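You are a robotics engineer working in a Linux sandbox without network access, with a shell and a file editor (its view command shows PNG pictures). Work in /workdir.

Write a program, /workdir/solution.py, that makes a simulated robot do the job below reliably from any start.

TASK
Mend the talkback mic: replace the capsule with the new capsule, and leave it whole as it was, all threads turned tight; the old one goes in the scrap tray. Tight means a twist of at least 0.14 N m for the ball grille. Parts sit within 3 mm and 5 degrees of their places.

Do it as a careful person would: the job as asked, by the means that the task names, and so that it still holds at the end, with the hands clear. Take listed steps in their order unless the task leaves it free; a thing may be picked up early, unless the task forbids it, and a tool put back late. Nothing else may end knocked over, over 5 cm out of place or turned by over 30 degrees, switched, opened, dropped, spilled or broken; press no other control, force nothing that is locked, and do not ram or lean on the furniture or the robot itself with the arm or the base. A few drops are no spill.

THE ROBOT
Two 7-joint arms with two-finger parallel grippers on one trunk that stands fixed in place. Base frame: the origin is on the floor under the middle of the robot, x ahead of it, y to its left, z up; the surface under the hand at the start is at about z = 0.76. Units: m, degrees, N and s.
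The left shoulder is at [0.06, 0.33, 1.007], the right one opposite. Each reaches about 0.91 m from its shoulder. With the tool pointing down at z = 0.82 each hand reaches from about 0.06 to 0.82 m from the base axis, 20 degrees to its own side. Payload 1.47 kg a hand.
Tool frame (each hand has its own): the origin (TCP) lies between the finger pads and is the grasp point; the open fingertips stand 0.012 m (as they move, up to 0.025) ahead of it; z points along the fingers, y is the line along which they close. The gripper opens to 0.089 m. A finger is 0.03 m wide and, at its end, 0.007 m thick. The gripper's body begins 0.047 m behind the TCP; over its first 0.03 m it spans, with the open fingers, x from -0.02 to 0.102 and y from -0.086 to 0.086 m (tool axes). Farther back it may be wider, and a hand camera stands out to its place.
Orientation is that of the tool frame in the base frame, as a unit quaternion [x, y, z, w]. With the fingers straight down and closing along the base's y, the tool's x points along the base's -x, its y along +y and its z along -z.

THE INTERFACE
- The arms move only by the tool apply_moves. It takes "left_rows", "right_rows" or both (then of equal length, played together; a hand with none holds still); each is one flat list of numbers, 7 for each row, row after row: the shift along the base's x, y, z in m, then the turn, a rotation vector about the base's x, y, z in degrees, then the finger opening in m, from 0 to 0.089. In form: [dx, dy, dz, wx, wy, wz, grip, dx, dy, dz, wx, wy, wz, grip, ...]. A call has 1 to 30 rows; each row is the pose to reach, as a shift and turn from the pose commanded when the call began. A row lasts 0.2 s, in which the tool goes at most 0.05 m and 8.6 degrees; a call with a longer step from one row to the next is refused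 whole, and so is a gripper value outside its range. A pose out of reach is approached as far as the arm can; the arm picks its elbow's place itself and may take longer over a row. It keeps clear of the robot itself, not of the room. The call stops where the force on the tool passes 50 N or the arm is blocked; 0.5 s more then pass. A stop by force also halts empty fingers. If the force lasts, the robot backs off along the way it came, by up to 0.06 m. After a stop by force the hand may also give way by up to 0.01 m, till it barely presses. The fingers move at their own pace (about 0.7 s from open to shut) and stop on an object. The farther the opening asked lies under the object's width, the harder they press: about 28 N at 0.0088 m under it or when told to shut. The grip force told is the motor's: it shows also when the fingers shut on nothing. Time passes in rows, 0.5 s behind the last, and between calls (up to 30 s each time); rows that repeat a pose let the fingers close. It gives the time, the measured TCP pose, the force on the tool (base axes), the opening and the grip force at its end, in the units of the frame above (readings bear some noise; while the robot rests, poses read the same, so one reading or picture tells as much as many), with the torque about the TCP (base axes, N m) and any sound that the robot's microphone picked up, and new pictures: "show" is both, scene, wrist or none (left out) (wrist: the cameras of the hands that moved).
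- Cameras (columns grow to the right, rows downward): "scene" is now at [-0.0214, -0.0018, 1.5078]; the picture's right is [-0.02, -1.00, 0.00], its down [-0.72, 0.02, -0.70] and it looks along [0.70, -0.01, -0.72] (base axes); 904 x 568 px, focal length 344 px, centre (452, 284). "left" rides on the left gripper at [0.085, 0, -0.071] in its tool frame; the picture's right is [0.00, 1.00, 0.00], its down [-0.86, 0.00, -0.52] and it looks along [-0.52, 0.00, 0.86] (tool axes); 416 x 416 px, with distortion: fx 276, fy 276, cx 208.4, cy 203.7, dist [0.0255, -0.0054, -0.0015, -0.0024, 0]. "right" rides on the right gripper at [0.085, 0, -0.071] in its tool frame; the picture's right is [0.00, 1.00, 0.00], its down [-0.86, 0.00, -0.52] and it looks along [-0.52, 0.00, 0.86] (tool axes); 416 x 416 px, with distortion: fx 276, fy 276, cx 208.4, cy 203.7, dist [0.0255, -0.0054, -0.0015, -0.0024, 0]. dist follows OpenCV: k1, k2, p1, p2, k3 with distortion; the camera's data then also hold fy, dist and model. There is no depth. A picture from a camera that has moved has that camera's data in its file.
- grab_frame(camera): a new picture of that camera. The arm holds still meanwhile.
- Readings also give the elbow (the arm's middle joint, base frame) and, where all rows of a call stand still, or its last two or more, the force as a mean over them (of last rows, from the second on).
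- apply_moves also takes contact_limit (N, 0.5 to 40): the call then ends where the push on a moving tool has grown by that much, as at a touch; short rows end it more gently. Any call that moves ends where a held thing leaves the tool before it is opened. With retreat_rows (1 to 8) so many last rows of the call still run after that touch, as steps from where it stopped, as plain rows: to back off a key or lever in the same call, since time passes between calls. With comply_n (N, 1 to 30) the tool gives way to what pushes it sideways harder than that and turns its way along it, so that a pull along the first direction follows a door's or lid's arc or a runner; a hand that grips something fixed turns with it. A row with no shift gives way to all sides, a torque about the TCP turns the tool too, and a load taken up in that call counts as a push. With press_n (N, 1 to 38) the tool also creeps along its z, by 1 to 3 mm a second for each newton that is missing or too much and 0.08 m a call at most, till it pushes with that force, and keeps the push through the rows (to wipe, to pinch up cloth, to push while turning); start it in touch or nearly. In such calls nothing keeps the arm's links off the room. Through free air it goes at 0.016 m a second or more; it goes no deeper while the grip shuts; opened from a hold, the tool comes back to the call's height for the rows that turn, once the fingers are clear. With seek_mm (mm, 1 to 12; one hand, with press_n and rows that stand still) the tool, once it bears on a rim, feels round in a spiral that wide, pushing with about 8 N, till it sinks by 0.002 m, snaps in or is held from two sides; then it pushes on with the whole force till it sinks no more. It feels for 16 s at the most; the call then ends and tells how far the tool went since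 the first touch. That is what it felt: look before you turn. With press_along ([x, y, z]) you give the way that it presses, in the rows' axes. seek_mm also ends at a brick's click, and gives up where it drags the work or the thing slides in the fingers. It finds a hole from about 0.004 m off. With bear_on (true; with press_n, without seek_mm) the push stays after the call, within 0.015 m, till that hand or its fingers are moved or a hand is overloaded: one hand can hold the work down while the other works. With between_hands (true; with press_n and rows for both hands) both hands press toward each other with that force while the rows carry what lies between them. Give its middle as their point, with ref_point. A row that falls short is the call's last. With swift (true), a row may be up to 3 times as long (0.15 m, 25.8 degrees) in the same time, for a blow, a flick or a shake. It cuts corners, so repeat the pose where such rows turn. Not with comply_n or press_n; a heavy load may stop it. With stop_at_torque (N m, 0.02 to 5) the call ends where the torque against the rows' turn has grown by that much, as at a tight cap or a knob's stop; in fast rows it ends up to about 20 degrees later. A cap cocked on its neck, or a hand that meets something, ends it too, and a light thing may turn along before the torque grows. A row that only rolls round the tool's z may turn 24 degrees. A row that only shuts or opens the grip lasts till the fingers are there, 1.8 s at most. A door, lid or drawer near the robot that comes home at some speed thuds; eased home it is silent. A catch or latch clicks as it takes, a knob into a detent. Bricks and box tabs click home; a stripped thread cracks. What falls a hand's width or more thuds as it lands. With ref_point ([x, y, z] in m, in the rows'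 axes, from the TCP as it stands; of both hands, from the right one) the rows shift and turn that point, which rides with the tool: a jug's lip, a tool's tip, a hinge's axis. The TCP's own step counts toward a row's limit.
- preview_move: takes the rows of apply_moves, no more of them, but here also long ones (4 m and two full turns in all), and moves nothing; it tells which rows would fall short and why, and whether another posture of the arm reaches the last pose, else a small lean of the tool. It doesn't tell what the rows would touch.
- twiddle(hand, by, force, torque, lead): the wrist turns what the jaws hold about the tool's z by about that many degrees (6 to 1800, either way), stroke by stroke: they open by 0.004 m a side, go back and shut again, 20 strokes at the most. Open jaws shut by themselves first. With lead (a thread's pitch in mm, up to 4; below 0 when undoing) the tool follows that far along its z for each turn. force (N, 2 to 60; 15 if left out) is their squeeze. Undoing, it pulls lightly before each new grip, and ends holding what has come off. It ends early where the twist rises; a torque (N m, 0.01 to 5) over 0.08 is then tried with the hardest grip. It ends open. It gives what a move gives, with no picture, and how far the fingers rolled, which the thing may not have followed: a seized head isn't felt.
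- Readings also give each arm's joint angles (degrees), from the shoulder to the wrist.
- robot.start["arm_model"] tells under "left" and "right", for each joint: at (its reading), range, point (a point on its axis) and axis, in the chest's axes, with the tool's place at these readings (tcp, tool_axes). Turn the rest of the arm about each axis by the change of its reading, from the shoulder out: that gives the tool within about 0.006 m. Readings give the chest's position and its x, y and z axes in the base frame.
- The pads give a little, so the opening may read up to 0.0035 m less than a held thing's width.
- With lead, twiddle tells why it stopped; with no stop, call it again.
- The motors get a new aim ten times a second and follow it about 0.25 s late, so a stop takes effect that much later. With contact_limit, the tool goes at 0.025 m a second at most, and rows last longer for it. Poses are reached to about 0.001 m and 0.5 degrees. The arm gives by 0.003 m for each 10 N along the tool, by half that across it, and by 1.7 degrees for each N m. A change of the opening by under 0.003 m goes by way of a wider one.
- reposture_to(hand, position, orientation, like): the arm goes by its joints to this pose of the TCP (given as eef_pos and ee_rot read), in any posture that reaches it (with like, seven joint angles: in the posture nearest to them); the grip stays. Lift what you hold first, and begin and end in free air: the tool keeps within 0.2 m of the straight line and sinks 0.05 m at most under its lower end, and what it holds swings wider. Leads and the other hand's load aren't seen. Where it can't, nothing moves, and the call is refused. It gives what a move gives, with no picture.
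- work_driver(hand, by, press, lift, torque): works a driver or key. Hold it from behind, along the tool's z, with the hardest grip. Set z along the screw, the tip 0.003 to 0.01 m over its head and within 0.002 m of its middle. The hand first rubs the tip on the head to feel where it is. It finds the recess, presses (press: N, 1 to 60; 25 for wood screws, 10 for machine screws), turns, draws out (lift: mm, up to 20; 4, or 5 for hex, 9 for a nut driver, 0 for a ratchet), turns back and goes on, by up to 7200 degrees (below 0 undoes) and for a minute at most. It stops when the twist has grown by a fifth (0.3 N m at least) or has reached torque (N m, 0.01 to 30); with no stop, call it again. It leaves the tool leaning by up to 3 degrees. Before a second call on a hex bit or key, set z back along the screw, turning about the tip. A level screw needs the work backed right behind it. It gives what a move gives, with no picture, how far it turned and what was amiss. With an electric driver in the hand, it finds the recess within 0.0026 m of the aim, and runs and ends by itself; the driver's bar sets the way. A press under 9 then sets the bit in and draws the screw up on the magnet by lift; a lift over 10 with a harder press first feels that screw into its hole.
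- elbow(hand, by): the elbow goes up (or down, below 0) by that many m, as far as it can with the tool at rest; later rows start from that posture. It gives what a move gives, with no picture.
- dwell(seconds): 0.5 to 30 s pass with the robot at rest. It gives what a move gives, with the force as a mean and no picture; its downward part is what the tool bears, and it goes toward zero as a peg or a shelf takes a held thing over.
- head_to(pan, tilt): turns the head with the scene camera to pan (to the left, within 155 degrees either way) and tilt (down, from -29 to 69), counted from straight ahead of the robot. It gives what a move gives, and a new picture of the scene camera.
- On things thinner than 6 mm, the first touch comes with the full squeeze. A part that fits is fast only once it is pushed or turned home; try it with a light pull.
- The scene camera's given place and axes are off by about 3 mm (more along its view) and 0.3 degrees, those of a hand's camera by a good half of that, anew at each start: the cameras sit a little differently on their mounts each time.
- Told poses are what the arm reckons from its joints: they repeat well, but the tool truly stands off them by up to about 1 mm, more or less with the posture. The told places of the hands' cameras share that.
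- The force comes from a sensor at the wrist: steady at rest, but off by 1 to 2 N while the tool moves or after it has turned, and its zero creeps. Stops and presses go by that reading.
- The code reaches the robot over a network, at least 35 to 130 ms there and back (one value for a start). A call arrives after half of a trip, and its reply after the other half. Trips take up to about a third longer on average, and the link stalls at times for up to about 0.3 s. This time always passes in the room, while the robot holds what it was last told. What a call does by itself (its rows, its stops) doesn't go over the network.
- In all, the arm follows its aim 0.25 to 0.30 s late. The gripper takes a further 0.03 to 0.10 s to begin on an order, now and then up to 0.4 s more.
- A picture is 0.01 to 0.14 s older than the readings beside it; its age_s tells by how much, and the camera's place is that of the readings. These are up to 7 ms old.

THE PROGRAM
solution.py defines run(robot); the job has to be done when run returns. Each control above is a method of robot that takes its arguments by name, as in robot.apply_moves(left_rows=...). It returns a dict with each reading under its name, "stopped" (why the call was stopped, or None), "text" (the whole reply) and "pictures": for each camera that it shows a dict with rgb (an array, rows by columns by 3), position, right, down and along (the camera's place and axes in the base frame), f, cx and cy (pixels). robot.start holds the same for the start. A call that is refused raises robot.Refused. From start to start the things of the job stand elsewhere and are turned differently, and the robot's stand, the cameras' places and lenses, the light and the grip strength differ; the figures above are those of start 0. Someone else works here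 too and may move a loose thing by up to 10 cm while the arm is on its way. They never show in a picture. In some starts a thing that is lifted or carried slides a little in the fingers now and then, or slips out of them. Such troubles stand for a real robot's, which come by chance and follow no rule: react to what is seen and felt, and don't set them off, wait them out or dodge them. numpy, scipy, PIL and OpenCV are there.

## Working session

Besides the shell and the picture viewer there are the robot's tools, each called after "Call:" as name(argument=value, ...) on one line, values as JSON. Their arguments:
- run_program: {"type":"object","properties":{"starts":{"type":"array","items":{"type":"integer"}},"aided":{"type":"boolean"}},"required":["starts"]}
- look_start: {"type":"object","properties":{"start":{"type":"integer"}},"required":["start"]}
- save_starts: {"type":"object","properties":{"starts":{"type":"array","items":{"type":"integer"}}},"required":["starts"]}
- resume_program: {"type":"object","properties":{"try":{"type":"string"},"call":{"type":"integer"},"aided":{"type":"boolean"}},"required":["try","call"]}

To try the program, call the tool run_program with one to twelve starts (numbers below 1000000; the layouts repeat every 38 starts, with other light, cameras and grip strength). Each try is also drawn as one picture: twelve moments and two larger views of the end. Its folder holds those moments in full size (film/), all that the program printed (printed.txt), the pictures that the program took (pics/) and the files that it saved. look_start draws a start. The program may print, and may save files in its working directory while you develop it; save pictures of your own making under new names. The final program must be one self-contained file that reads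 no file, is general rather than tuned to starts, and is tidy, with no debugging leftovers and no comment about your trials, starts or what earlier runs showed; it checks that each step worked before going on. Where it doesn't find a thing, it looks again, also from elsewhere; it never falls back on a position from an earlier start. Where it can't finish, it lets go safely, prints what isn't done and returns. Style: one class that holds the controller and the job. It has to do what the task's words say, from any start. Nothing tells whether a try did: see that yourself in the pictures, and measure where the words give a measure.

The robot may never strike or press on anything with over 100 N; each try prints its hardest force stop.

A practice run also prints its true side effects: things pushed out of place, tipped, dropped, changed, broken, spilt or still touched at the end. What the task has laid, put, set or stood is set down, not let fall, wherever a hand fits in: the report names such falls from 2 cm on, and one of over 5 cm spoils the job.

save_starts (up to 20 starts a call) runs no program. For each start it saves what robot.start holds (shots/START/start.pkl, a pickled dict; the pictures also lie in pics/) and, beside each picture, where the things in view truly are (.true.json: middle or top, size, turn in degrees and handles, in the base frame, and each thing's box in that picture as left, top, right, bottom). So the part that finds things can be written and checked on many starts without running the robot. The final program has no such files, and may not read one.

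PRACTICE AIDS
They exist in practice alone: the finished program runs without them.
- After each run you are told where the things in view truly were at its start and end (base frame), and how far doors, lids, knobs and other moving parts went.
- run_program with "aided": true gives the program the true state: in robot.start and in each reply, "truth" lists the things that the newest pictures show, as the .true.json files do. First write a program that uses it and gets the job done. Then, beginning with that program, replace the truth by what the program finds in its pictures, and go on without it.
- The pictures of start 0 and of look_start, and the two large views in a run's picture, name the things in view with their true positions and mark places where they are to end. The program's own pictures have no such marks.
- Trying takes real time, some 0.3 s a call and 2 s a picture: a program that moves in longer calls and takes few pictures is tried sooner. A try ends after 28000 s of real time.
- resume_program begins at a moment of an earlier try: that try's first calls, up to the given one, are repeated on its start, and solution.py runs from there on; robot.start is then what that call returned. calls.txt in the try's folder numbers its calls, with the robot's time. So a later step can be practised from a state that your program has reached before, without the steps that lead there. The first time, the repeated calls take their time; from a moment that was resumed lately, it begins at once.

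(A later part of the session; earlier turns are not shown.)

View /workdir/runs/002_start1/pics/000_scene.png

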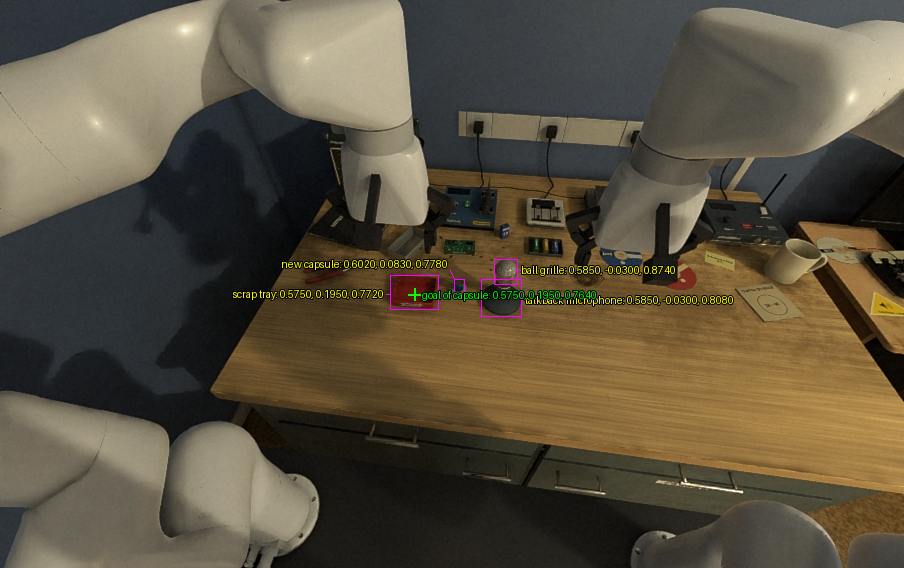

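```bash
cd /workdir; cat > tab.py <<'E'
import json,pickle
for s in range(38):
    T={}
    for c in ('scene','right','left'):
        for t in json.load(open(f'shots/{s}/pics/000_{c}.true.json'))['things']:
            if 'centre' in t: T[t['name']]=t
    d=pickle.load(open(f'shots/{s}/start.pkl','rb'))
    print('---',s,d['head pan, tilt'],d['left_eef_pos'],d['right_eef_pos'], d['pictures']['scene']['f'],d['pictures']['left']['f'],d['pictures']['right']['f'])
    for n,t in sorted(T.items()):
        print('   ',n,t['centre'],t.get('size'),t.get('yaw'),t.get('tilt'),t.get('foot_top_z'))
E
python3 tab.py
```

```text
--- 0 [-1.2, 45.9] [0.4415, 0.1375, 1.0494] [0.3541, -0.1677, 1.0983] 343.6 276.0 276.0
    ball grille [0.635, -0.13, 0.874] [0.053, 0.053, 0.052] -90.0 0 [0.848, 0.9]
    capsule holder [0.625, -0.015, 0.766] [0.044, 0.042, 0.012] -90.0 0 [0.76, 0.772]
    new capsule [0.743, -0.11, 0.775] [0.026, 0.026, 0.031] -22.0 0 [0.76, 0.791]
    open pedal shell [0.79, 0.145, 0.778] [0.066, 0.12, 0.036] -114.0 0 [0.76, 0.796]
    pliers [0.674, 0.326, 0.768] [0.173, 0.04, 0.016] -62.0 1 [0.758, 0.777]
    scrap tray [0.625, 0.095, 0.772] [0.11, 0.09, 0.024] -88.0 0 [0.76, 0.784]
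    talkback microphone [0.635, -0.13, 0.808] [0.102, 0.102, 0.096] -90.0 0 [0.76, 0.856]
    tool drawer [0.48, 0.085, 0.623] None None None None
--- 1 [8.0, 48.5] [0.3621, 0.1483, 1.1475] [0.3555, -0.1638, 1.143] 366.8 276.0 276.0
    ball grille [0.585, -0.03, 0.874] [0.053, 0.053, 0.052] -90.0 0 [0.848, 0.9]
    new capsule [0.602, 0.083, 0.778] [0.026, 0.026, 0.031] -104.0 0 [0.763, 0.794]
    scrap tray [0.575, 0.195, 0.772] [0.11, 0.09, 0.024] -88.0 0 [0.76, 0.784]
    talkback microphone [0.585, -0.03, 0.808] [0.102, 0.102, 0.096] -90.0 0 [0.76, 0.856]
--- 2 [-7.2, 44.7] [0.3774, 0.1046, 1.0979] [0.3896, -0.2492, 1.1147] 441.3 276.0 276.0
    ball grille [0.685, -0.18, 0.874] [0.053, 0.053, 0.052] -90.0 0 [0.848, 0.9]
    new capsule [0.77, -0.01, 0.775] [0.026, 0.026, 0.031] 111.0 0 [0.76, 0.791]
    scrap tray [0.675, 0.045, 0.772] [0.11, 0.09, 0.024] -88.0 0 [0.76, 0.784]
    talkback microphone [0.685, -0.18, 0.808] [0.102, 0.102, 0.096] -90.0 0 [0.76, 0.856]
--- 3 [-3.1, 49.5] [0.3614, 0.1502, 1.1002] [0.4132, -0.2091, 1.0591] 384.5 276.0 276.0
    ball grille [0.585, -0.08, 0.874] [0.053, 0.053, 0.052] -90.0 0 [0.848, 0.9]
    capsule holder [0.575, 0.035, 0.766] [0.044, 0.042, 0.012] -90.0 0 [0.76, 0.772]
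    new capsule [0.696, -0.123, 0.775] [0.026, 0.026, 0.031] 35.0 0 [0.76, 0.791]
    scrap tray [0.575, 0.145, 0.772] [0.11, 0.09, 0.024] -88.0 0 [0.76, 0.784]
    talkback microphone [0.585, -0.08, 0.808] [0.102, 0.102, 0.096] -90.0 0 [0.76, 0.856]
--- 4 [6.5, 46.8] [0.4386, 0.1473, 1.0539] [0.3469, -0.6094, 1.1124] 357.1 276.0 276.0
    ball grille [0.635, -0.08, 0.874] [0.053, 0.053, 0.052] -90.0 0 [0.848, 0.9]
    capsule holder [0.625, 0.035, 0.766] [0.044, 0.042, 0.012] -90.0 0 [0.76, 0.772]
    new capsule [0.69, 0.026, 0.775] [0.026, 0.026, 0.031] -38.0 0 [0.76, 0.791]
    pliers [0.674, 0.375, 0.768] [0.173, 0.04, 0.016] -62.0 1 [0.758, 0.777]
    scrap tray [0.625, 0.145, 0.772] [0.11, 0.09, 0.024] -88.0 0 [0.76, 0.784]
    talkback microphone [0.635, -0.08, 0.808] [0.102, 0.102, 0.096] -90.0 0 [0.76, 0.856]
    tool drawer [0.48, 0.135, 0.623] None None None None
--- 5 [-7.1, 48.2] [0.3717, 0.1236, 1.1436] [0.4189, -0.1968, 1.0775] 384.0 276.0 276.0
    ball grille [0.635, -0.13, 0.874] [0.053, 0.053, 0.052] -90.0 0 [0.848, 0.9]
    capsule holder [0.625, -0.015, 0.766] [0.044, 0.042, 0.012] -90.0 0 [0.76, 0.772]
    new capsule [0.761, -0.113, 0.775] [0.026, 0.026, 0.031] 155.0 0 [0.76, 0.791]
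    talkback microphone [0.635, -0.13, 0.808] [0.102, 0.102, 0.096] -90.0 0 [0.76, 0.856]
--- 6 [13.2, 49.3] [0.4322, 0.1653, 1.0477] [0.3759, -0.1101, 1.1379] 399.7 276.0 276.0
    ball grille [0.585, -0.03, 0.874] [0.053, 0.053, 0.052] -90.0 0 [0.848, 0.9]
    capsule holder [0.575, 0.085, 0.766] [0.044, 0.042, 0.012] -90.0 0 [0.76, 0.772]
    new capsule [0.698, 0.065, 0.775] [0.026, 0.026, 0.031] -127.0 0 [0.76, 0.791]
    open pedal shell [0.74, 0.245, 0.778] [0.066, 0.12, 0.036] -114.0 0 [0.76, 0.796]
    pedal circuit board [0.765, 0.1, 0.77] [0.09, 0.06, 0.02] -86.0 0 [0.76, 0.78]
    pliers [0.624, 0.425, 0.768] [0.173, 0.04, 0.016] -62.0 1 [0.758, 0.777]
    scrap tray [0.575, 0.195, 0.772] [0.11, 0.09, 0.024] -88.0 0 [0.76, 0.784]
    talkback microphone [0.585, -0.03, 0.808] [0.102, 0.102, 0.096] -90.0 0 [0.76, 0.856]
    tool drawer [0.43, 0.185, 0.623] None None None None
--- 7 [-3.1, 46.6] [0.4326, 0.163, 1.0461] [0.346, -0.1827, 1.1392] 372.7 276.0 276.0
    ball grille [0.635, -0.13, 0.874] [0.053, 0.053, 0.052] -90.0 0 [0.848, 0.9]
    capsule holder [0.625, -0.015, 0.766] [0.044, 0.042, 0.012] -90.0 0 [0.76, 0.772]
    new capsule [0.551, -0.058, 0.775] [0.026, 0.026, 0.031] -74.0 0 [0.76, 0.791]
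    pliers [0.674, 0.326, 0.768] [0.173, 0.04, 0.016] -62.0 1 [0.758, 0.777]
    scrap tray [0.625, 0.095, 0.772] [0.11, 0.09, 0.024] -88.0 0 [0.76, 0.784]
    talkback microphone [0.635, -0.13, 0.808] [0.102, 0.102, 0.096] -90.0 0 [0.76, 0.856]
    tool drawer [0.48, 0.085, 0.623] None None None None
--- 8 [-4.3, 48.9] [0.318, 0.0356, 1.1482] [0.379, -0.3218, 1.0662] 377.3 276.0 276.0
    ball grille [0.635, -0.18, 0.874] [0.053, 0.053, 0.052] -90.0 0 [0.848, 0.9]
    new capsule [0.571, -0.319, 0.775] [0.026, 0.026, 0.031] 138.0 0 [0.76, 0.791]
    talkback microphone [0.635, -0.18, 0.808] [0.102, 0.102, 0.096] -90.0 0 [0.76, 0.856]
--- 9 [9.1, 45.9] [0.3679, 0.1331, 1.0944] [0.3561, -0.1624, 1.1199] 408.6 276.0 276.0
    ball grille [0.685, -0.08, 0.874] [0.053, 0.053, 0.052] -90.0 0 [0.848, 0.9]
    new capsule [0.788, 0.086, 0.775] [0.026, 0.026, 0.031] -174.0 0 [0.76, 0.791]
    scrap tray [0.675, 0.145, 0.772] [0.11, 0.09, 0.024] -88.0 0 [0.76, 0.784]
--- 10 [-7.2, 48.3] [0.3865, 0.0653, 1.099] [0.3858, -0.2558, 1.0686] 455.1 276.0 276.0
    ball grille [0.585, -0.23, 0.874] [0.053, 0.053, 0.052] -90.0 0 [0.848, 0.9]
    capsule holder [0.578, -0.115, 0.766] [0.044, 0.042, 0.012] -112.0 0 [0.76, 0.772]
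    new capsule [0.578, -0.115, 0.778] [0.026, 0.026, 0.031] -112.0 0 [0.763, 0.794]
    pliers [0.624, 0.225, 0.768] [0.173, 0.04, 0.016] -62.0 1 [0.758, 0.777]
    scrap tray [0.575, -0.005, 0.772] [0.11, 0.09, 0.024] -88.0 0 [0.76, 0.784]
    talkback microphone [0.585, -0.23, 0.808] [0.102, 0.102, 0.096] -90.0 0 [0.76, 0.856]
--- 11 [-21.4, 33.0] [0.3794, 0.0968, 1.1411] [0.3775, -0.2672, 1.0639] 384.2 276.0 276.0
    ball grille [0.685, -0.23, 0.874] [0.053, 0.053, 0.052] -90.0 0 [0.848, 0.9]
    capsule holder [0.675, -0.115, 0.766] [0.044, 0.042, 0.012] -90.0 0 [0.76, 0.772]
    new capsule [0.783, -0.112, 0.775] [0.026, 0.026, 0.031] 43.0 0 [0.76, 0.791]
    talkback microphone [0.685, -0.23, 0.808] [0.102, 0.102, 0.096] -90.0 0 [0.76, 0.856]
--- 12 [3.9, 45.4] [0.4267, 0.1794, 1.0615] [0.3587, -0.1578, 1.0867] 410.9 276.0 276.0
    ball grille [0.685, -0.13, 0.874] [0.053, 0.053, 0.052] -90.0 0 [0.848, 0.9]
    capsule holder [0.675, -0.015, 0.766] [0.044, 0.042, 0.012] -90.0 0 [0.76, 0.772]
    new capsule [0.732, -0.033, 0.775] [0.026, 0.026, 0.031] -177.0 0 [0.76, 0.791]
    pliers [0.724, 0.325, 0.768] [0.173, 0.04, 0.016] -62.0 1 [0.758, 0.777]
    scrap tray [0.675, 0.095, 0.772] [0.11, 0.09, 0.024] -88.0 0 [0.76, 0.784]
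    talkback microphone [0.685, -0.13, 0.808] [0.102, 0.102, 0.096] -90.0 0 [0.76, 0.856]
--- 13 [3.9, 47.8] [0.45, 0.1082, 1.0529] [0.3994, -0.234, 1.0675] 401.1 276.0 276.0
    ball grille [0.635, -0.08, 0.874] [0.053, 0.053, 0.052] -90.0 0 [0.848, 0.9]
    capsule holder [0.625, 0.035, 0.766] [0.044, 0.042, 0.012] -90.0 0 [0.76, 0.772]
    new capsule [0.608, -0.194, 0.775] [0.026, 0.026, 0.031] 7.0 0 [0.76, 0.791]
    open pedal shell [0.79, 0.195, 0.778] [0.066, 0.12, 0.036] -114.0 0 [0.76, 0.796]
    pliers [0.674, 0.375, 0.768] [0.173, 0.04, 0.016] -62.0 1 [0.758, 0.777]
    scrap tray [0.625, 0.145, 0.772] [0.11, 0.09, 0.024] -88.0 0 [0.76, 0.784]
    talkback microphone [0.635, -0.08, 0.808] [0.102, 0.102, 0.096] -90.0 0 [0.76, 0.856]
    tool drawer [0.48, 0.135, 0.623] None None None None
--- 14 [-3.1, 44.8] [0.3618, 0.149, 1.0847] [0.4185, -0.1972, 1.0659] 339.2 276.0 276.0
    ball grille [0.685, -0.13, 0.874] [0.053, 0.053, 0.052] -90.0 0 [0.848, 0.9]
    capsule holder [0.675, -0.015, 0.766] [0.044, 0.042, 0.012] -90.0 0 [0.76, 0.772]
    new capsule [0.616, -0.004, 0.775] [0.026, 0.026, 0.031] 12.0 0 [0.76, 0.791]
    scrap tray [0.675, 0.095, 0.772] [0.11, 0.09, 0.024] -88.0 0 [0.76, 0.784]
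    talkback microphone [0.685, -0.13, 0.808] [0.102, 0.102, 0.096] -90.0 0 [0.76, 0.856]
--- 15 [12.7, 35.7] [0.3995, 0.2335, 1.0949] [0.3613, -0.1513, 1.1115] 449.2 276.0 276.0
    ball grille [0.685, -0.03, 0.874] [0.053, 0.053, 0.052] -90.0 0 [0.848, 0.9]
    new capsule [0.677, 0.065, 0.778] [0.026, 0.026, 0.031] -73.0 0 [0.763, 0.794]
    scrap tray [0.675, 0.195, 0.772] [0.11, 0.09, 0.024] -88.0 0 [0.76, 0.784]
--- 16 [0.8, 49.7] [0.3894, 0.2497, 1.0849] [0.4232, -0.1875, 1.0565] 407.8 276.0 276.0
    ball grille [0.585, -0.03, 0.874] [0.053, 0.053, 0.052] -90.0 0 [0.848, 0.9]
    capsule holder [0.575, 0.085, 0.766] [0.044, 0.042, 0.012] -90.0 0 [0.76, 0.772]
    new capsule [0.692, 0.115, 0.775] [0.026, 0.026, 0.031] -86.0 0 [0.76, 0.791]
    pliers [0.624, 0.425, 0.768] [0.173, 0.04, 0.016] -62.0 1 [0.758, 0.777]
    scrap tray [0.575, 0.195, 0.772] [0.11, 0.09, 0.024] -88.0 0 [0.76, 0.784]
    talkback microphone [0.585, -0.03, 0.808] [0.102, 0.102, 0.096] -90.0 0 [0.76, 0.856]
--- 17 [8.0, 50.9] [0.38, 0.0942, 1.0914] [0.3865, -0.2547, 1.0853] 364.4 276.0 276.0
    ball grille [0.635, -0.08, 0.874] [0.053, 0.053, 0.052] -90.0 0 [0.848, 0.9]
    capsule holder [0.625, 0.035, 0.766] [0.044, 0.042, 0.012] -90.0 0 [0.76, 0.772]
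    new capsule [0.579, -0.178, 0.775] [0.026, 0.026, 0.031] -129.0 0 [0.76, 0.791]
    scrap tray [0.625, 0.145, 0.772] [0.11, 0.09, 0.024] -88.0 0 [0.76, 0.784]
    talkback microphone [0.635, -0.08, 0.808] [0.102, 0.102, 0.096] -90.0 0 [0.76, 0.856]
--- 18 [11.3, 47.1] [0.3551, 0.1655, 1.1428] [0.4565, -0.6604, 1.0677] 396.4 276.0 276.0
    ball grille [0.635, -0.03, 0.874] [0.053, 0.053, 0.052] -90.0 0 [0.848, 0.9]
    new capsule [0.676, 0.072, 0.778] [0.026, 0.026, 0.031] -80.0 0 [0.763, 0.794]
--- 19 [-3.7, 46.6] [0.4826, 0.1277, 1.0467] [0.3545, -0.1661, 1.1094] 394.0 276.0 276.0
    ball grille [0.635, -0.13, 0.874] [0.053, 0.053, 0.052] -90.0 0 [0.848, 0.9]
    capsule holder [0.625, -0.015, 0.766] [0.044, 0.042, 0.012] -90.0 0 [0.76, 0.772]
    new capsule [0.698, -0.037, 0.775] [0.026, 0.026, 0.031] -117.0 0 [0.76, 0.791]
    open pedal shell [0.79, 0.145, 0.778] [0.066, 0.12, 0.036] -114.0 0 [0.76, 0.796]
    pliers [0.674, 0.326, 0.768] [0.173, 0.04, 0.016] -62.0 1 [0.758, 0.777]
    scrap tray [0.625, 0.095, 0.772] [0.11, 0.09, 0.024] -88.0 0 [0.76, 0.784]
    talkback microphone [0.635, -0.13, 0.808] [0.102, 0.102, 0.096] -90.0 0 [0.76, 0.856]
    tool drawer [0.48, 0.085, 0.623] None None None None
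--- 20 [4.1, 48.7] [0.4456, 0.1257, 1.0609] [0.3869, -0.2533, 1.0813] 377.3 276.0 276.0
    ball grille [0.585, -0.13, 0.874] [0.053, 0.053, 0.052] -90.0 0 [0.848, 0.9]
    capsule holder [0.575, -0.015, 0.766] [0.044, 0.042, 0.012] -90.0 0 [0.76, 0.772]
    new capsule [0.684, -0.137, 0.775] [0.026, 0.026, 0.031] -60.0 0 [0.76, 0.791]
    open pedal shell [0.74, 0.145, 0.778] [0.066, 0.12, 0.036] -114.0 0 [0.76, 0.796]
    pliers [0.624, 0.325, 0.768] [0.173, 0.04, 0.016] -62.0 1 [0.758, 0.777]
    scrap tray [0.575, 0.095, 0.772] [0.11, 0.09, 0.024] -88.0 0 [0.76, 0.784]
    talkback microphone [0.585, -0.13, 0.808] [0.102, 0.102, 0.096] -90.0 0 [0.76, 0.856]
    tool drawer [0.43, 0.085, 0.623] None None None None
--- 21 [-10.3, 34.5] [0.3671, 0.1378, 1.0802] [0.358, -0.159, 1.0911] 389.8 276.0 276.0
    ball grille [0.685, -0.03, 0.874] [0.053, 0.053, 0.052] -90.0 0 [0.848, 0.9]
    capsule holder [0.675, 0.085, 0.766] [0.044, 0.042, 0.012] -90.0 0 [0.76, 0.772]
    new capsule [0.649, -0.15, 0.775] [0.026, 0.026, 0.031] -104.0 0 [0.76, 0.791]
    scrap tray [0.675, 0.195, 0.772] [0.11, 0.09, 0.024] -88.0 0 [0.76, 0.784]
--- 22 [-3.1, 49.5] [0.3852, 0.0721, 1.111] [0.3929, -0.2449, 1.0436] 393.1 276.0 276.0
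    ball grille [0.585, -0.18, 0.874] [0.053, 0.053, 0.052] -90.0 0 [0.848, 0.9]
    capsule holder [0.575, -0.065, 0.766] [0.044, 0.042, 0.012] -90.0 0 [0.76, 0.772]
    new capsule [0.504, -0.051, 0.775] [0.026, 0.026, 0.031] 26.0 0 [0.76, 0.791]
    scrap tray [0.575, 0.045, 0.772] [0.11, 0.09, 0.024] -88.0 0 [0.76, 0.784]
    talkback microphone [0.585, -0.18, 0.808] [0.102, 0.102, 0.096] -90.0 0 [0.76, 0.856]
--- 23 [-11.0, 47.1] [0.3177, 0.0363, 1.1484] [0.3862, -0.3168, 1.0811] 431.4 276.0 276.0
    ball grille [0.635, -0.18, 0.874] [0.053, 0.053, 0.052] -90.0 0 [0.848, 0.9]
    new capsule [0.669, -0.278, 0.775] [0.026, 0.026, 0.031] -75.0 0 [0.76, 0.791]
    talkback microphone [0.635, -0.18, 0.808] [0.102, 0.102, 0.096] -90.0 0 [0.76, 0.856]
--- 24 [-6.7, 47.0] [0.3839, 0.077, 1.0561] [0.3776, -0.2671, 1.1064] 434.8 276.0 276.0
    ball grille [0.635, -0.18, 0.874] [0.053, 0.053, 0.052] -90.0 0 [0.848, 0.9]
    capsule holder [0.625, -0.065, 0.766] [0.044, 0.042, 0.012] -90.0 0 [0.76, 0.772]
    new capsule [0.567, -0.056, 0.775] [0.026, 0.026, 0.031] 143.0 0 [0.76, 0.791]
    scrap tray [0.625, 0.045, 0.772] [0.11, 0.09, 0.024] -88.0 0 [0.76, 0.784]
    talkback microphone [0.635, -0.18, 0.808] [0.102, 0.102, 0.096] -90.0 0 [0.76, 0.856]
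    tool drawer [0.48, 0.035, 0.623] None None None None
--- 25 [-2.0, 47.6] [0.3895, 0.0403, 1.0697] [0.3994, -0.2339, 1.0833] 432.0 276.0 276.0
    ball grille [0.635, -0.18, 0.874] [0.053, 0.053, 0.052] -90.0 0 [0.848, 0.9]
    capsule holder [0.625, -0.065, 0.766] [0.044, 0.042, 0.012] -90.0 0 [0.76, 0.772]
    new capsule [0.553, -0.13, 0.775] [0.026, 0.026, 0.031] -98.0 0 [0.76, 0.791]
    scrap tray [0.625, 0.045, 0.772] [0.11, 0.09, 0.024] -88.0 0 [0.76, 0.784]
    talkback microphone [0.635, -0.18, 0.808] [0.102, 0.102, 0.096] -90.0 0 [0.76, 0.856]
--- 26 [-1.5, 44.8] [0.4265, 0.1788, 1.0725] [0.3927, -0.2445, 1.0562] 457.5 276.0 276.0
    ball grille [0.685, -0.13, 0.874] [0.053, 0.053, 0.052] -90.0 0 [0.848, 0.9]
    capsule holder [0.675, -0.015, 0.766] [0.044, 0.042, 0.012] -90.0 0 [0.76, 0.772]
    new capsule [0.783, 0.028, 0.775] [0.026, 0.026, 0.031] -152.0 0 [0.76, 0.791]
    pliers [0.724, 0.325, 0.768] [0.173, 0.04, 0.016] -62.0 1 [0.758, 0.777]
    scrap tray [0.675, 0.095, 0.772] [0.11, 0.09, 0.024] -88.0 0 [0.76, 0.784]
    talkback microphone [0.685, -0.13, 0.808] [0.102, 0.102, 0.096] -90.0 0 [0.76, 0.856]
--- 27 [20.2, 33.0] [0.3765, 0.1076, 1.1184] [0.3842, -0.259, 1.0578] 355.8 276.0 276.0
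    ball grille [0.685, -0.13, 0.874] [0.053, 0.053, 0.052] -90.0 0 [0.848, 0.9]
    new capsule [0.858, -0.095, 0.775] [0.026, 0.026, 0.031] -171.0 0 [0.76, 0.791]
    talkback microphone [0.685, -0.13, 0.808] [0.102, 0.102, 0.096] -90.0 0 [0.76, 0.856]
--- 28 [2.0, 47.5] [0.3719, 0.1228, 1.1032] [0.3882, -0.2515, 1.0862] 368.8 276.0 276.0
    ball grille [0.635, -0.18, 0.874] [0.053, 0.053, 0.052] -90.0 0 [0.848, 0.9]
    capsule holder [0.625, -0.065, 0.766] [0.044, 0.042, 0.012] -90.0 0 [0.76, 0.772]
    new capsule [0.691, -0.069, 0.775] [0.026, 0.026, 0.031] 179.0 0 [0.76, 0.791]
    scrap tray [0.625, 0.045, 0.772] [0.11, 0.09, 0.024] -88.0 0 [0.76, 0.784]
    talkback microphone [0.635, -0.18, 0.808] [0.102, 0.102, 0.096] -90.0 0 [0.76, 0.856]
--- 29 [-2.7, 45.3] [0.3865, 0.0614, 1.0948] [0.4166, -0.2039, 1.0408] 441.0 276.0 276.0
    ball grille [0.685, -0.13, 0.874] [0.053, 0.053, 0.052] -90.0 0 [0.848, 0.9]
    capsule holder [0.675, -0.015, 0.766] [0.044, 0.042, 0.012] -90.0 0 [0.76, 0.772]
    new capsule [0.602, -0.196, 0.775] [0.026, 0.026, 0.031] 75.0 0 [0.76, 0.791]
    scrap tray [0.675, 0.095, 0.772] [0.11, 0.09, 0.024] -88.0 0 [0.76, 0.784]
    talkback microphone [0.685, -0.13, 0.808] [0.102, 0.102, 0.096] -90.0 0 [0.76, 0.856]
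--- 30 [-2.7, 44.9] [0.4549, 0.0855, 1.0518] [0.4018, -0.2291, 1.0579] 359.9 276.0 276.0
    ball grille [0.685, -0.18, 0.874] [0.053, 0.053, 0.052] -90.0 0 [0.848, 0.9]
    capsule holder [0.675, -0.065, 0.766] [0.044, 0.042, 0.012] -90.0 0 [0.76, 0.772]
    new capsule [0.609, -0.079, 0.775] [0.026, 0.026, 0.031] -59.0 0 [0.76, 0.791]
    pliers [0.724, 0.275, 0.768] [0.173, 0.04, 0.016] -62.0 1 [0.758, 0.777]
    scrap tray [0.675, 0.045, 0.772] [0.11, 0.09, 0.024] -88.0 0 [0.76, 0.784]
    talkback microphone [0.685, -0.18, 0.808] [0.102, 0.102, 0.096] -90.0 0 [0.76, 0.856]
    tool drawer [0.53, 0.035, 0.623] None None None None
--- 31 [-3.8, 39.3] [0.4349, 0.1579, 1.0701] [0.3756, -0.1098, 1.0694] 438.8 276.0 276.0
    ball grille [0.635, -0.03, 0.874] [0.053, 0.053, 0.052] -90.0 0 [0.848, 0.9]
    capsule holder [0.625, 0.085, 0.766] [0.044, 0.042, 0.012] -90.0 0 [0.76, 0.772]
    new capsule [0.76, 0.001, 0.775] [0.026, 0.026, 0.031] -81.0 0 [0.76, 0.791]
    scrap tray [0.625, 0.195, 0.772] [0.11, 0.09, 0.024] -88.0 0 [0.76, 0.784]
    talkback microphone [0.635, -0.03, 0.808] [0.102, 0.102, 0.096] -90.0 0 [0.76, 0.856]
--- 32 [0.4, 46.5] [0.4306, 0.1693, 1.0536] [0.4034, -0.2278, 1.096] 420.1 276.0 276.0
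    ball grille [0.635, -0.13, 0.874] [0.053, 0.053, 0.052] -90.0 0 [0.848, 0.9]
    capsule holder [0.625, -0.015, 0.766] [0.044, 0.042, 0.012] -90.0 0 [0.76, 0.772]
    new capsule [0.717, 0.013, 0.775] [0.026, 0.026, 0.031] 56.0 0 [0.76, 0.791]
    pliers [0.674, 0.325, 0.768] [0.173, 0.04, 0.016] -62.0 1 [0.758, 0.777]
    scrap tray [0.625, 0.095, 0.772] [0.11, 0.09, 0.024] -88.0 0 [0.76, 0.784]
    talkback microphone [0.635, -0.13, 0.808] [0.102, 0.102, 0.096] -90.0 0 [0.76, 0.856]
    tool drawer [0.48, 0.085, 0.623] None None None None
--- 33 [0.5, 48.4] [0.361, 0.1537, 1.1384] [0.366, -0.138, 1.1011] 341.9 276.0 276.0
    ball grille [0.585, -0.08, 0.874] [0.053, 0.053, 0.052] -90.0 0 [0.848, 0.9]
    capsule holder [0.575, 0.035, 0.766] [0.044, 0.042, 0.012] -90.0 0 [0.76, 0.772]
    new capsule [0.657, 0.021, 0.775] [0.026, 0.026, 0.031] -131.0 0 [0.76, 0.791]
    scrap tray [0.575, 0.145, 0.772] [0.11, 0.09, 0.024] -88.0 0 [0.76, 0.784]
    talkback microphone [0.585, -0.08, 0.808] [0.102, 0.102, 0.096] -90.0 0 [0.76, 0.856]
--- 34 [0.9, 44.3] [0.3613, 0.1504, 1.135] [0.3934, -0.243, 1.1126] 399.1 276.0 276.0
    ball grille [0.685, -0.13, 0.874] [0.053, 0.053, 0.052] -90.0 0 [0.848, 0.9]
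    new capsule [0.756, 0.017, 0.775] [0.026, 0.026, 0.031] 116.0 0 [0.76, 0.791]
--- 35 [-5.7, 43.1] [0.3895, 0.0386, 1.084] [0.3867, -0.3148, 1.0545] 421.4 276.0 276.0
    ball grille [0.735, -0.18, 0.874] [0.053, 0.053, 0.052] -90.0 0 [0.848, 0.9]
    new capsule [0.768, -0.261, 0.775] [0.026, 0.026, 0.031] -173.0 0 [0.76, 0.791]
--- 36 [-6.3, 49.0] [0.3882, 0.0514, 1.05] [0.3604, -0.2902, 1.1037] 401.2 276.0 276.0
    ball grille [0.585, -0.23, 0.874] [0.053, 0.053, 0.052] -90.0 0 [0.848, 0.9]
    capsule holder [0.575, -0.115, 0.766] [0.044, 0.042, 0.012] -90.0 0 [0.76, 0.772]
    new capsule [0.5, -0.105, 0.775] [0.026, 0.026, 0.031] -116.0 0 [0.76, 0.791]
    open pedal shell [0.74, 0.045, 0.778] [0.066, 0.12, 0.036] -114.0 0 [0.76, 0.796]
    pliers [0.624, 0.225, 0.768] [0.173, 0.04, 0.016] -62.0 1 [0.758, 0.777]
    scrap tray [0.575, -0.005, 0.772] [0.11, 0.09, 0.024] -88.0 0 [0.76, 0.784]
    talkback microphone [0.585, -0.23, 0.808] [0.102, 0.102, 0.096] -90.0 0 [0.76, 0.856]
    tool drawer [0.43, -0.015, 0.623] None None None None
--- 37 [-2.1, 44.3] [0.4503, 0.108, 1.0434] [0.3914, -0.2462, 1.0586] 359.0 276.0 276.0
    ball grille [0.735, -0.18, 0.874] [0.053, 0.053, 0.052] -90.0 0 [0.848, 0.9]
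    capsule holder [0.725, -0.065, 0.766] [0.044, 0.042, 0.012] -90.0 0 [0.76, 0.772]
    new capsule [0.668, -0.077, 0.775] [0.026, 0.026, 0.031] -153.0 0 [0.76, 0.791]
    scrap tray [0.725, 0.045, 0.772] [0.11, 0.09, 0.024] -88.0 0 [0.76, 0.784]
    talkback microphone [0.735, -0.18, 0.808] [0.102, 0.102, 0.096] -90.0 0 [0.76, 0.856]
    tool drawer [0.58, 0.035, 0.623] None None None None
```

```bash
cd /workdir; mkdir -p v; cat > mont.py <<'E'
import json,pickle,numpy as np,cv2
def proj(p,X):
    d=np.array(X)-p['position']
    return p['cx']+p['f']*(d@p['right'])/(d@p['along']), p['cy']+p['f']*(d@p['down'])/(d@p['along'])
tiles=[]
for s in range(38):
    d=pickle.load(open(f'shots/{s}/start.pkl','rb'))
    T={}
    for c in ('scene','right','left'):
        for t in json.load(open(f'shots/{s}/pics/000_{c}.true.json'))['things']:
            if 'centre' in t: T[t['name']]=t
    p=d['pictures']['scene']
    g=T['ball grille']['centre']
    u,v=proj(p,[g[0],g[1]+0.05,0.8])
    im=cv2.getRectSubPix(p['rgb'],(240,130),(u,v))
    im=cv2.resize(im,None,fx=2,fy=2,interpolation=cv2.INTER_CUBIC)
    cv2.putText(im,str(s),(5,20),0,0.7,(255,255,0),2)
    tiles.append(im)
tiles+= [tiles[0]*0]*2
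for k in range(2):
    rows=[np.hstack(tiles[k*20+i*4:k*20+i*4+4]) for i in range(5)]
    cv2.imwrite(f'v/m{k}.png',np.vstack(rows)[...,::-1])
E
python3 mont.py
```

```text
(no output)
```

View /workdir/v/m0.png

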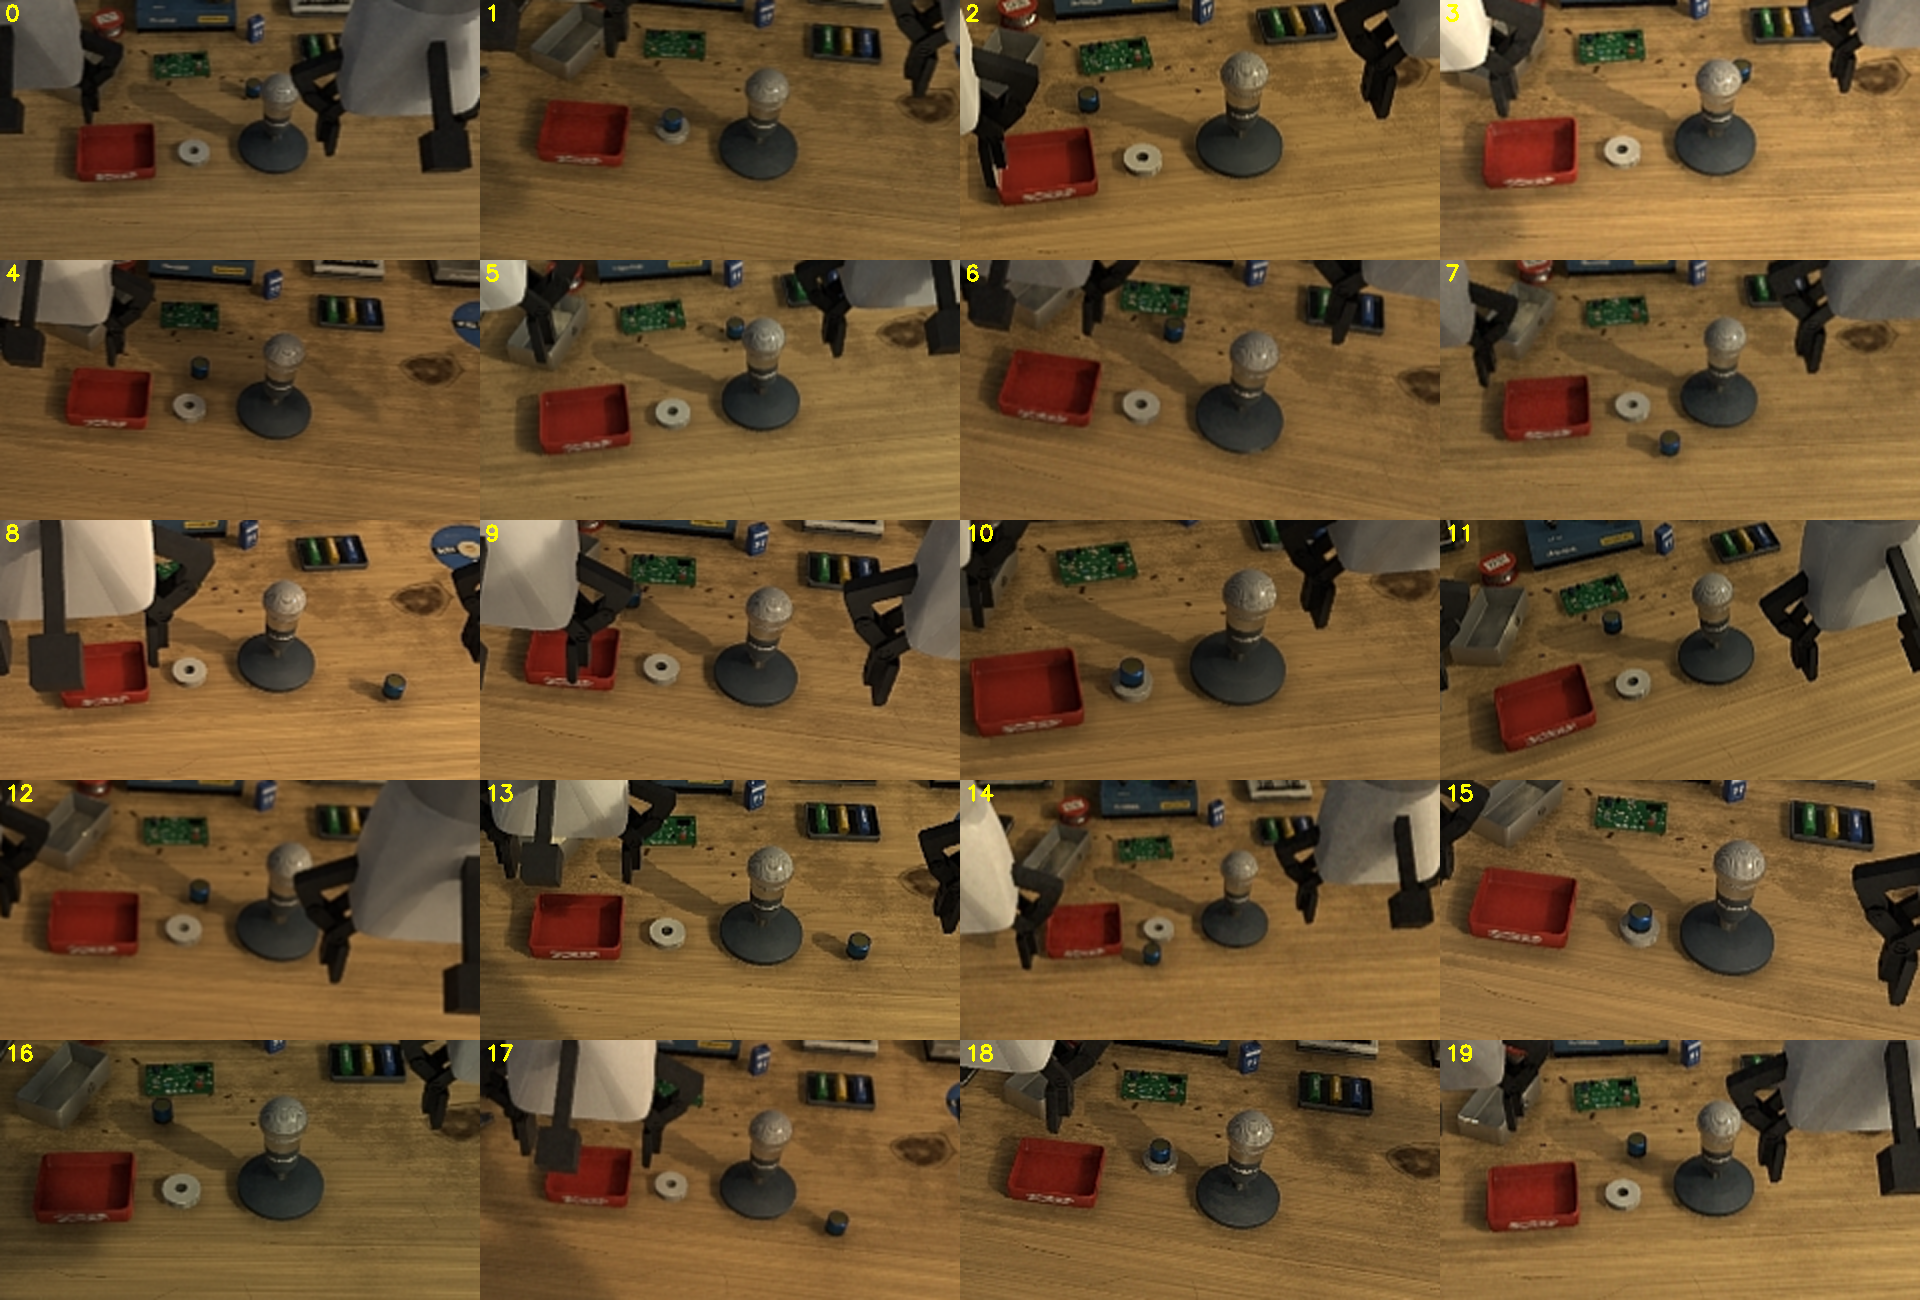

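```bash
cd /workdir; cat > base.py <<'E'
import numpy as np, cv2, pickle
from scipy.spatial.transform import Rotation as Rot
DOWN = Rot.from_quat([0,1,0,0])
def orient(yaw=0., pitch=0.):
    # pitch>0: fingers lean forward (+x)
    return Rot.from_euler('z',yaw,degrees=True)*Rot.from_euler('y',-pitch,degrees=True)*DOWN
class Ctl:
    def __init__(s, robot):
        s.r=robot; s.last=robot.start; s.n=0
        s.pos={h:np.array(s.last[h+'_eef_pos']) for h in('left','right')}
        s.rot={h:Rot.from_quat(s.last[h+'_ee_rot']) for h in('left','right')}
        s.grip={h:min(0.089,s.last[h+'_width']) for h in('left','right')}
    def sync(s,h):
        s.pos[h]=np.array(s.last[h+'_eef_pos']); s.rot[h]=Rot.from_quat(s.last[h+'_ee_rot'])
    def rep(s,h,tag=''):
        l=s.last
        print(tag,h,'t',l['t'],'p',l[h+'_eef_pos'],'q',l[h+'_ee_rot'],'F',l[h+'_wrist_force'],'T',l[h+'_torque'],'w',l[h+'_width'],'g',l[h+'_gripper_force'],'J',l[h+'_joint angles'],'stop',l['stopped'])
    def go(s,h,p=None,R=None,g=None,step=0.04,astep=8.,hold=1,verbose=True,**kw):
        p=s.pos[h] if p is None else np.array(p,float)
        R=s.rot[h] if R is None else R
        if g is not None: s.grip[h]=g
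        while True:
            d=p-s.pos[h]; w=(R*s.rot[h].inv()).as_rotvec(degrees=True)
            n=max(1,int(np.ceil(max(np.linalg.norm(d)/step,np.linalg.norm(w)/astep))))
            m=min(n,30-hold)
            rows=[]
            for i in range(1,m+1): rows+=[*(d*i/n),*(w*i/n),s.grip[h]]
            if m==n: rows+=rows[-7:]*hold
            s.last=s.r.apply_moves(**{h+'_rows':[float(x) for x in rows]},**kw)
            if s.last['stopped']:
                s.sync(h); break
            s.pos[h]=s.pos[h]+d*m/n; s.rot[h]=Rot.from_rotvec(w*m/n,degrees=True)*s.rot[h]
            if m==n: break
        if verbose: s.rep(h,'go')
        return s.last
    def pic(s,c,name):
        r=s.r.grab_frame(camera=c)
        p=r['pictures'][c]
        pickle.dump({'pic':p,'truth':r.get('truth'),'state':{k:v for k,v in s.last.items() if k not in('pictures',)}},open(name+'.pkl','wb'))
        return p
    def truth(s,name,r=None):
        for t in (r or s.r.start)['truth']:
            if t['name']==name and 'centre' in t: return t
E
cat > mk.sh <<'E'
#!/bin/bash
cat base.py $1 > solution.py
E
chmod +x mk.sh
cat > e1.py <<'E'
def run(robot):
    c=Ctl(robot)
    print(robot.start['truth'])
    m=np.array(c.truth('ball grille')['centre']); n=np.array(c.truth('new capsule')['centre'])
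    c.go('left',[0.35,0.35,1.1])
    c.go('right',[m[0]-0.0,m[1],1.0],orient())
    print(c.last['text'])
    c.pic('right','a')
    c.go('right',[m[0]-0.0,m[1],0.93],orient())
    c.pic('right','b')
    c.go('right',[m[0]-0.07,m[1],0.95],orient(0,30))
    c.pic('right','c')
    c.go('right',[m[0]-0.07,m[1],0.92],orient(0,45))
    c.pic('right','d')
    c.go('right',[m[0]-0.1,m[1],1.0],orient(0,0))
    c.go('right',[n[0],n[1],1.0],orient(0,0))
    c.go('right',[n[0],n[1],0.86],orient(0,0))
    c.pic('right','e')
    c.go('right',[n[0]-0.03,n[1],0.82],orient(0,25))
    c.pic('right','f')
    r=robot.head_to(pan=-8,tilt=48)
    print(r['text'])
E
./mk.sh e1.py
```

```text
(no output)
```

Call:
run_program(starts=[8], aided=true)

```text
start 8: the program ran to its end; ended at 18 s after 16 calls; force stops 0; side effects: none; picture: runs/004_start8/film.png
truly, at the start (base frame, m): new capsule middle [0.571, -0.319, 0.775], turned 138.0 degrees; ball grille middle [0.635, -0.18, 0.874], turned -90.0 degrees; scrap tray top [0.625, 0.045, 0.764], turned -88.0 degrees; talkback microphone middle [0.635, -0.18, 0.808], turned -90.0 degrees
truly, at the end (base frame, m): new capsule middle [0.571, -0.319, 0.775], turned 138.0 degrees; ball grille middle [0.635, -0.18, 0.874], turned -90.0 degrees; scrap tray top [0.625, 0.045, 0.764], turned -88.0 degrees; talkback microphone middle [0.635, -0.18, 0.808], turned -90.0 degrees; capsule holder middle [0.625, -0.065, 0.766], turned -90.0 degrees; rechargeable cell middle [0.85, -0.326, 0.771], turned -90.0 degrees; rechargeable cell middle [0.85, -0.298, 0.771], turned -90.0 degrees; cell tray middle [0.85, -0.298, 0.766], turned -90.0 degrees; rechargeable cell middle [0.85, -0.27, 0.771], turned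 -90.0 degrees; music disc middle [0.85, -0.515, 0.761], turned -90.0 degrees; block battery middle [0.885, -0.175, 0.784], turned -55.0 degrees; lead drawer middle [0.48, -0.635, 0.623], slid to 0.0 (shut 0.0, open 0.32); scrap tray middle [0.625, 0.045, 0.772], turned -88.0 degrees; pedal circuit board middle [0.815, -0.05, 0.77], turned -86.0 degrees; tool drawer middle [0.48, 0.035, 0.623], slid to 0.0 (shut 0.0, open 0.32); right spring contact middle [0.953, -0.325, 0.793], slid to -0.0 (shut 0.0, open 0.005)
truly, parts that move: heat knob turns from 0 (shut) to 270 (open) degrees: 0 at the start, 0 to 0 on the way, 0 at the end; left spring contact slides from 0 (shut) to 5 (open) mm: -0 at the start, -0 to -0 on the way, -0 at the end; tool drawer slides from 0 (shut) to 320 (open) mm: 0 at the start, 0 to 0 on the way, 0 at the end; right spring contact slides from 0 (shut) to 5 (open) mm: -0 at the start, -0 to -0 on the way, -0 at the end; lead drawer slides from 0 (shut) to 320 (open) mm: 0 at the start, 0 to 0 on the way, 0 at the end
ht_ee_rot: [-0.002, 1.0, -0.001, 0.001]
right_wrist_force: [0.1, -0.1, 0.2]
right_torque: [0.02, 0.01, -0.02]
right_width: 0.0887
right_gripper_force: 0.0
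right_joint angles: [41.7, 28.0, -36.6, 79.6, 16.5, 77.8, -175.3]
right_elbow: [0.2109, -0.237, 1.246]
right joints allow a turn about the tool's z of: [360.0, 0.0]
chest position: [0.0001, -0.0001, 1.0071]
chest axes: [[1.0, 0.0001, 0.0], [-0.0001, 1.0, 0.0], [0.0, 0.0, 1.0]]
head pan, tilt: [-4.3, 48.9]
go right t 6.2 p [0.635, -0.1804, 0.9296] q [-0.002, 1.0, -0.001, 0.001] F [0.2, 0.1, 0.5] T [-0.01, 0.03, -0.01] w 0.0887 g 0.0 J [39.9, 29.1, -32.2, 88.6, 16.2, 67.0, -175.6] stop None
go right t 7.8 p [0.5647, -0.1799, 0.9504] q [0.0, 0.966, 0.001, 0.26] F [0.2, 1.5, -0.3] T [-0.24, -0.01, -0.11] w 0.0887 g 0.0 J [56.6, -3.8, -39.1, 134.1, -29.1, 22.4, -138.6] stop None
go right t 9.2 p [0.5652, -0.1804, 0.9202] q [0.0, 0.924, -0.001, 0.383] F [-0.8, 2.2, -0.2] T [-0.29, -0.1, -0.24] w 0.0887 g 0.1 J [49.8, 1.0, -37.5, 135.3, -92.8, 8.3, -78.0] stop None
go right t 11.3 p [0.535, -0.1801, 1.0] q [0.001, 1.0, 0.001, 0.0] F [0.1, -0.1, -0.2] T [0.01, 0.02, -0.01] w 0.0887 g 0.0 J [55.5, 5.5, -39.7, 106.3, 3.9, 69.5, -165.3] stop None
go right t 13.2 p [0.571, -0.3192, 1.0006] q [0.001, 1.0, -0.002, 0.0] F [0.5, 0.3, 0.1] T [-0.04, 0.06, 0.0] w 0.0887 g 0.0 J [-30.6, 8.1, 34.1, 103.1, -5.1, 70.2, -174.9] stop None
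go right t 14.8 p [0.5705, -0.3184, 0.8598] q [0.001, 1.0, -0.002, -0.001] F [0.0, 0.2, 0.1] T [-0.03, 0.0, -0.01] w 0.0887 g 0.0 J [-28.1, 17.6, 31.3, 116.1, -12.2, 49.5, -169.9] stop None
go right t 16.4 p [0.541, -0.319, 0.8203] q [0.0, 0.976, -0.001, 0.216] F [0.2, 1.3, 0.2] T [-0.2, 0.02, -0.08] w 0.0887 g 0.1 J [-21.8, 9.1, 17.8, 145.2, -32.4, 1.6, -152.6] stop None
t: 17.6
left_eef_pos: [0.3499, 0.3501, 1.1]
left_ee_rot: [0.001, 1.0, 0.0, 0.0]
left_wrist_force: [-0.2, 0.2, 0.1]
left_torque: [-0.03, -0.02, 0.0]
left_width: 0.0887
left_gripper_force: 0.0
left_joint angles: [31.4, -40.3, -22.7, 126.3, -14.5, 91.7, -166.8]
left_elbow: [-0.0599, 0.4271, 1.2618]
right_eef_pos: [0.5412, -0.3191, 0.8203]
right_ee_rot: [0.0, 0.976, -0.001, 0.216]
right_wrist_force: [-0.1, 1.4, 0.5]
right_torque: [-0.22, -0.01, -0.08]
right_width: 0.0887
right_gripper_force: 0.0
right_joint angles: [-21.9, 9.1, 17.9, 145.1, -32.3, 1.7, -152.7]
right_elbow: [0.1549, -0.3511, 1.2882]
chest position: [-0.0, -0.0001, 1.0071]
chest axes: [[1.0, 0.0, 0.0], [0.0, 1.0, 0.0], [0.0, 0.0, 1.0]]
head pan, tilt: [-8.0, 48.0]
```

```bash
cd /workdir; ls -R runs/004_start8; cat runs/004_start8/calls.txt | cut -c1-200; cat > show.py <<'E'
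import sys,pickle,cv2,numpy as np
# show.py out scale cols files...
out=sys.argv[1]; sc=float(sys.argv[2]); cols=int(sys.argv[3])
T=[]
for f in sys.argv[4:]:
    im=pickle.load(open(f,'rb'))['pic']['rgb'][...,::-1] if f.endswith('pkl') else cv2.imread(f)
    im=cv2.resize(np.ascontiguousarray(im),None,fx=sc,fy=sc,interpolation=cv2.INTER_CUBIC)
    cv2.putText(im,'/'.join(f.split('/')[-3:]).replace('runs/','').replace('pics/',''),(5,16),0,0.5,(0,255,255),1)
    T.append(im)
H=max(t.shape[0] for t in T);W=max(t.shape[1] for t in T)
T=[cv2.copyMakeBorder(t,0,H-t.shape[0],0,W-t.shape[1],0) for t in T]
while len(T)%cols: T.append(T[0]*0)
cv2.imwrite(out,np.vstack([np.hstack(T[i:i+cols]) for i in range(0,len(T),cols)]))
E
python3 show.py v/a.png 1.6 3 runs/004_start8/[a-f].pkl
```

```text
runs/004_start8:
a.pkl
b.pkl
c.pkl
calls.txt
d.pkl
e.pkl
f.pkl
film
film.png
pics
printed.txt
solution.py

runs/004_start8/film:
00_0s.png
01_0s.png
02_6s.png
03_6s.png
04_11s.png
05_11s.png
06_16s.png
07_16s.png
08_18s.png
09_18s.png
10_18s.png
11_18s.png

runs/004_start8/pics:
000_left.json
000_left.png
000_right.json
000_right.png
000_scene.json
000_scene.png
003_right.json
003_right.png
006_right.json
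006_right.png
008_right.json
008_right.png
010_right.json
010_right.png
015_right.json
015_right.png
018_right.json
018_right.png
019_scene.json
019_scene.png
1 2.5 s apply_moves
2 4.9 s apply_moves
3 5.0 s grab_frame
4 6.2 s apply_moves
5 6.2 s grab_frame
6 7.8 s apply_moves
7 7.9 s grab_frame
8 9.2 s apply_moves
9 9.2 s grab_frame
10 11.3 s apply_moves
11 13.2 s apply_moves
12 14.8 s apply_moves
13 14.8 s grab_frame
14 16.4 s apply_moves
15 16.5 s grab_frame
16 17.6 s head_to
```

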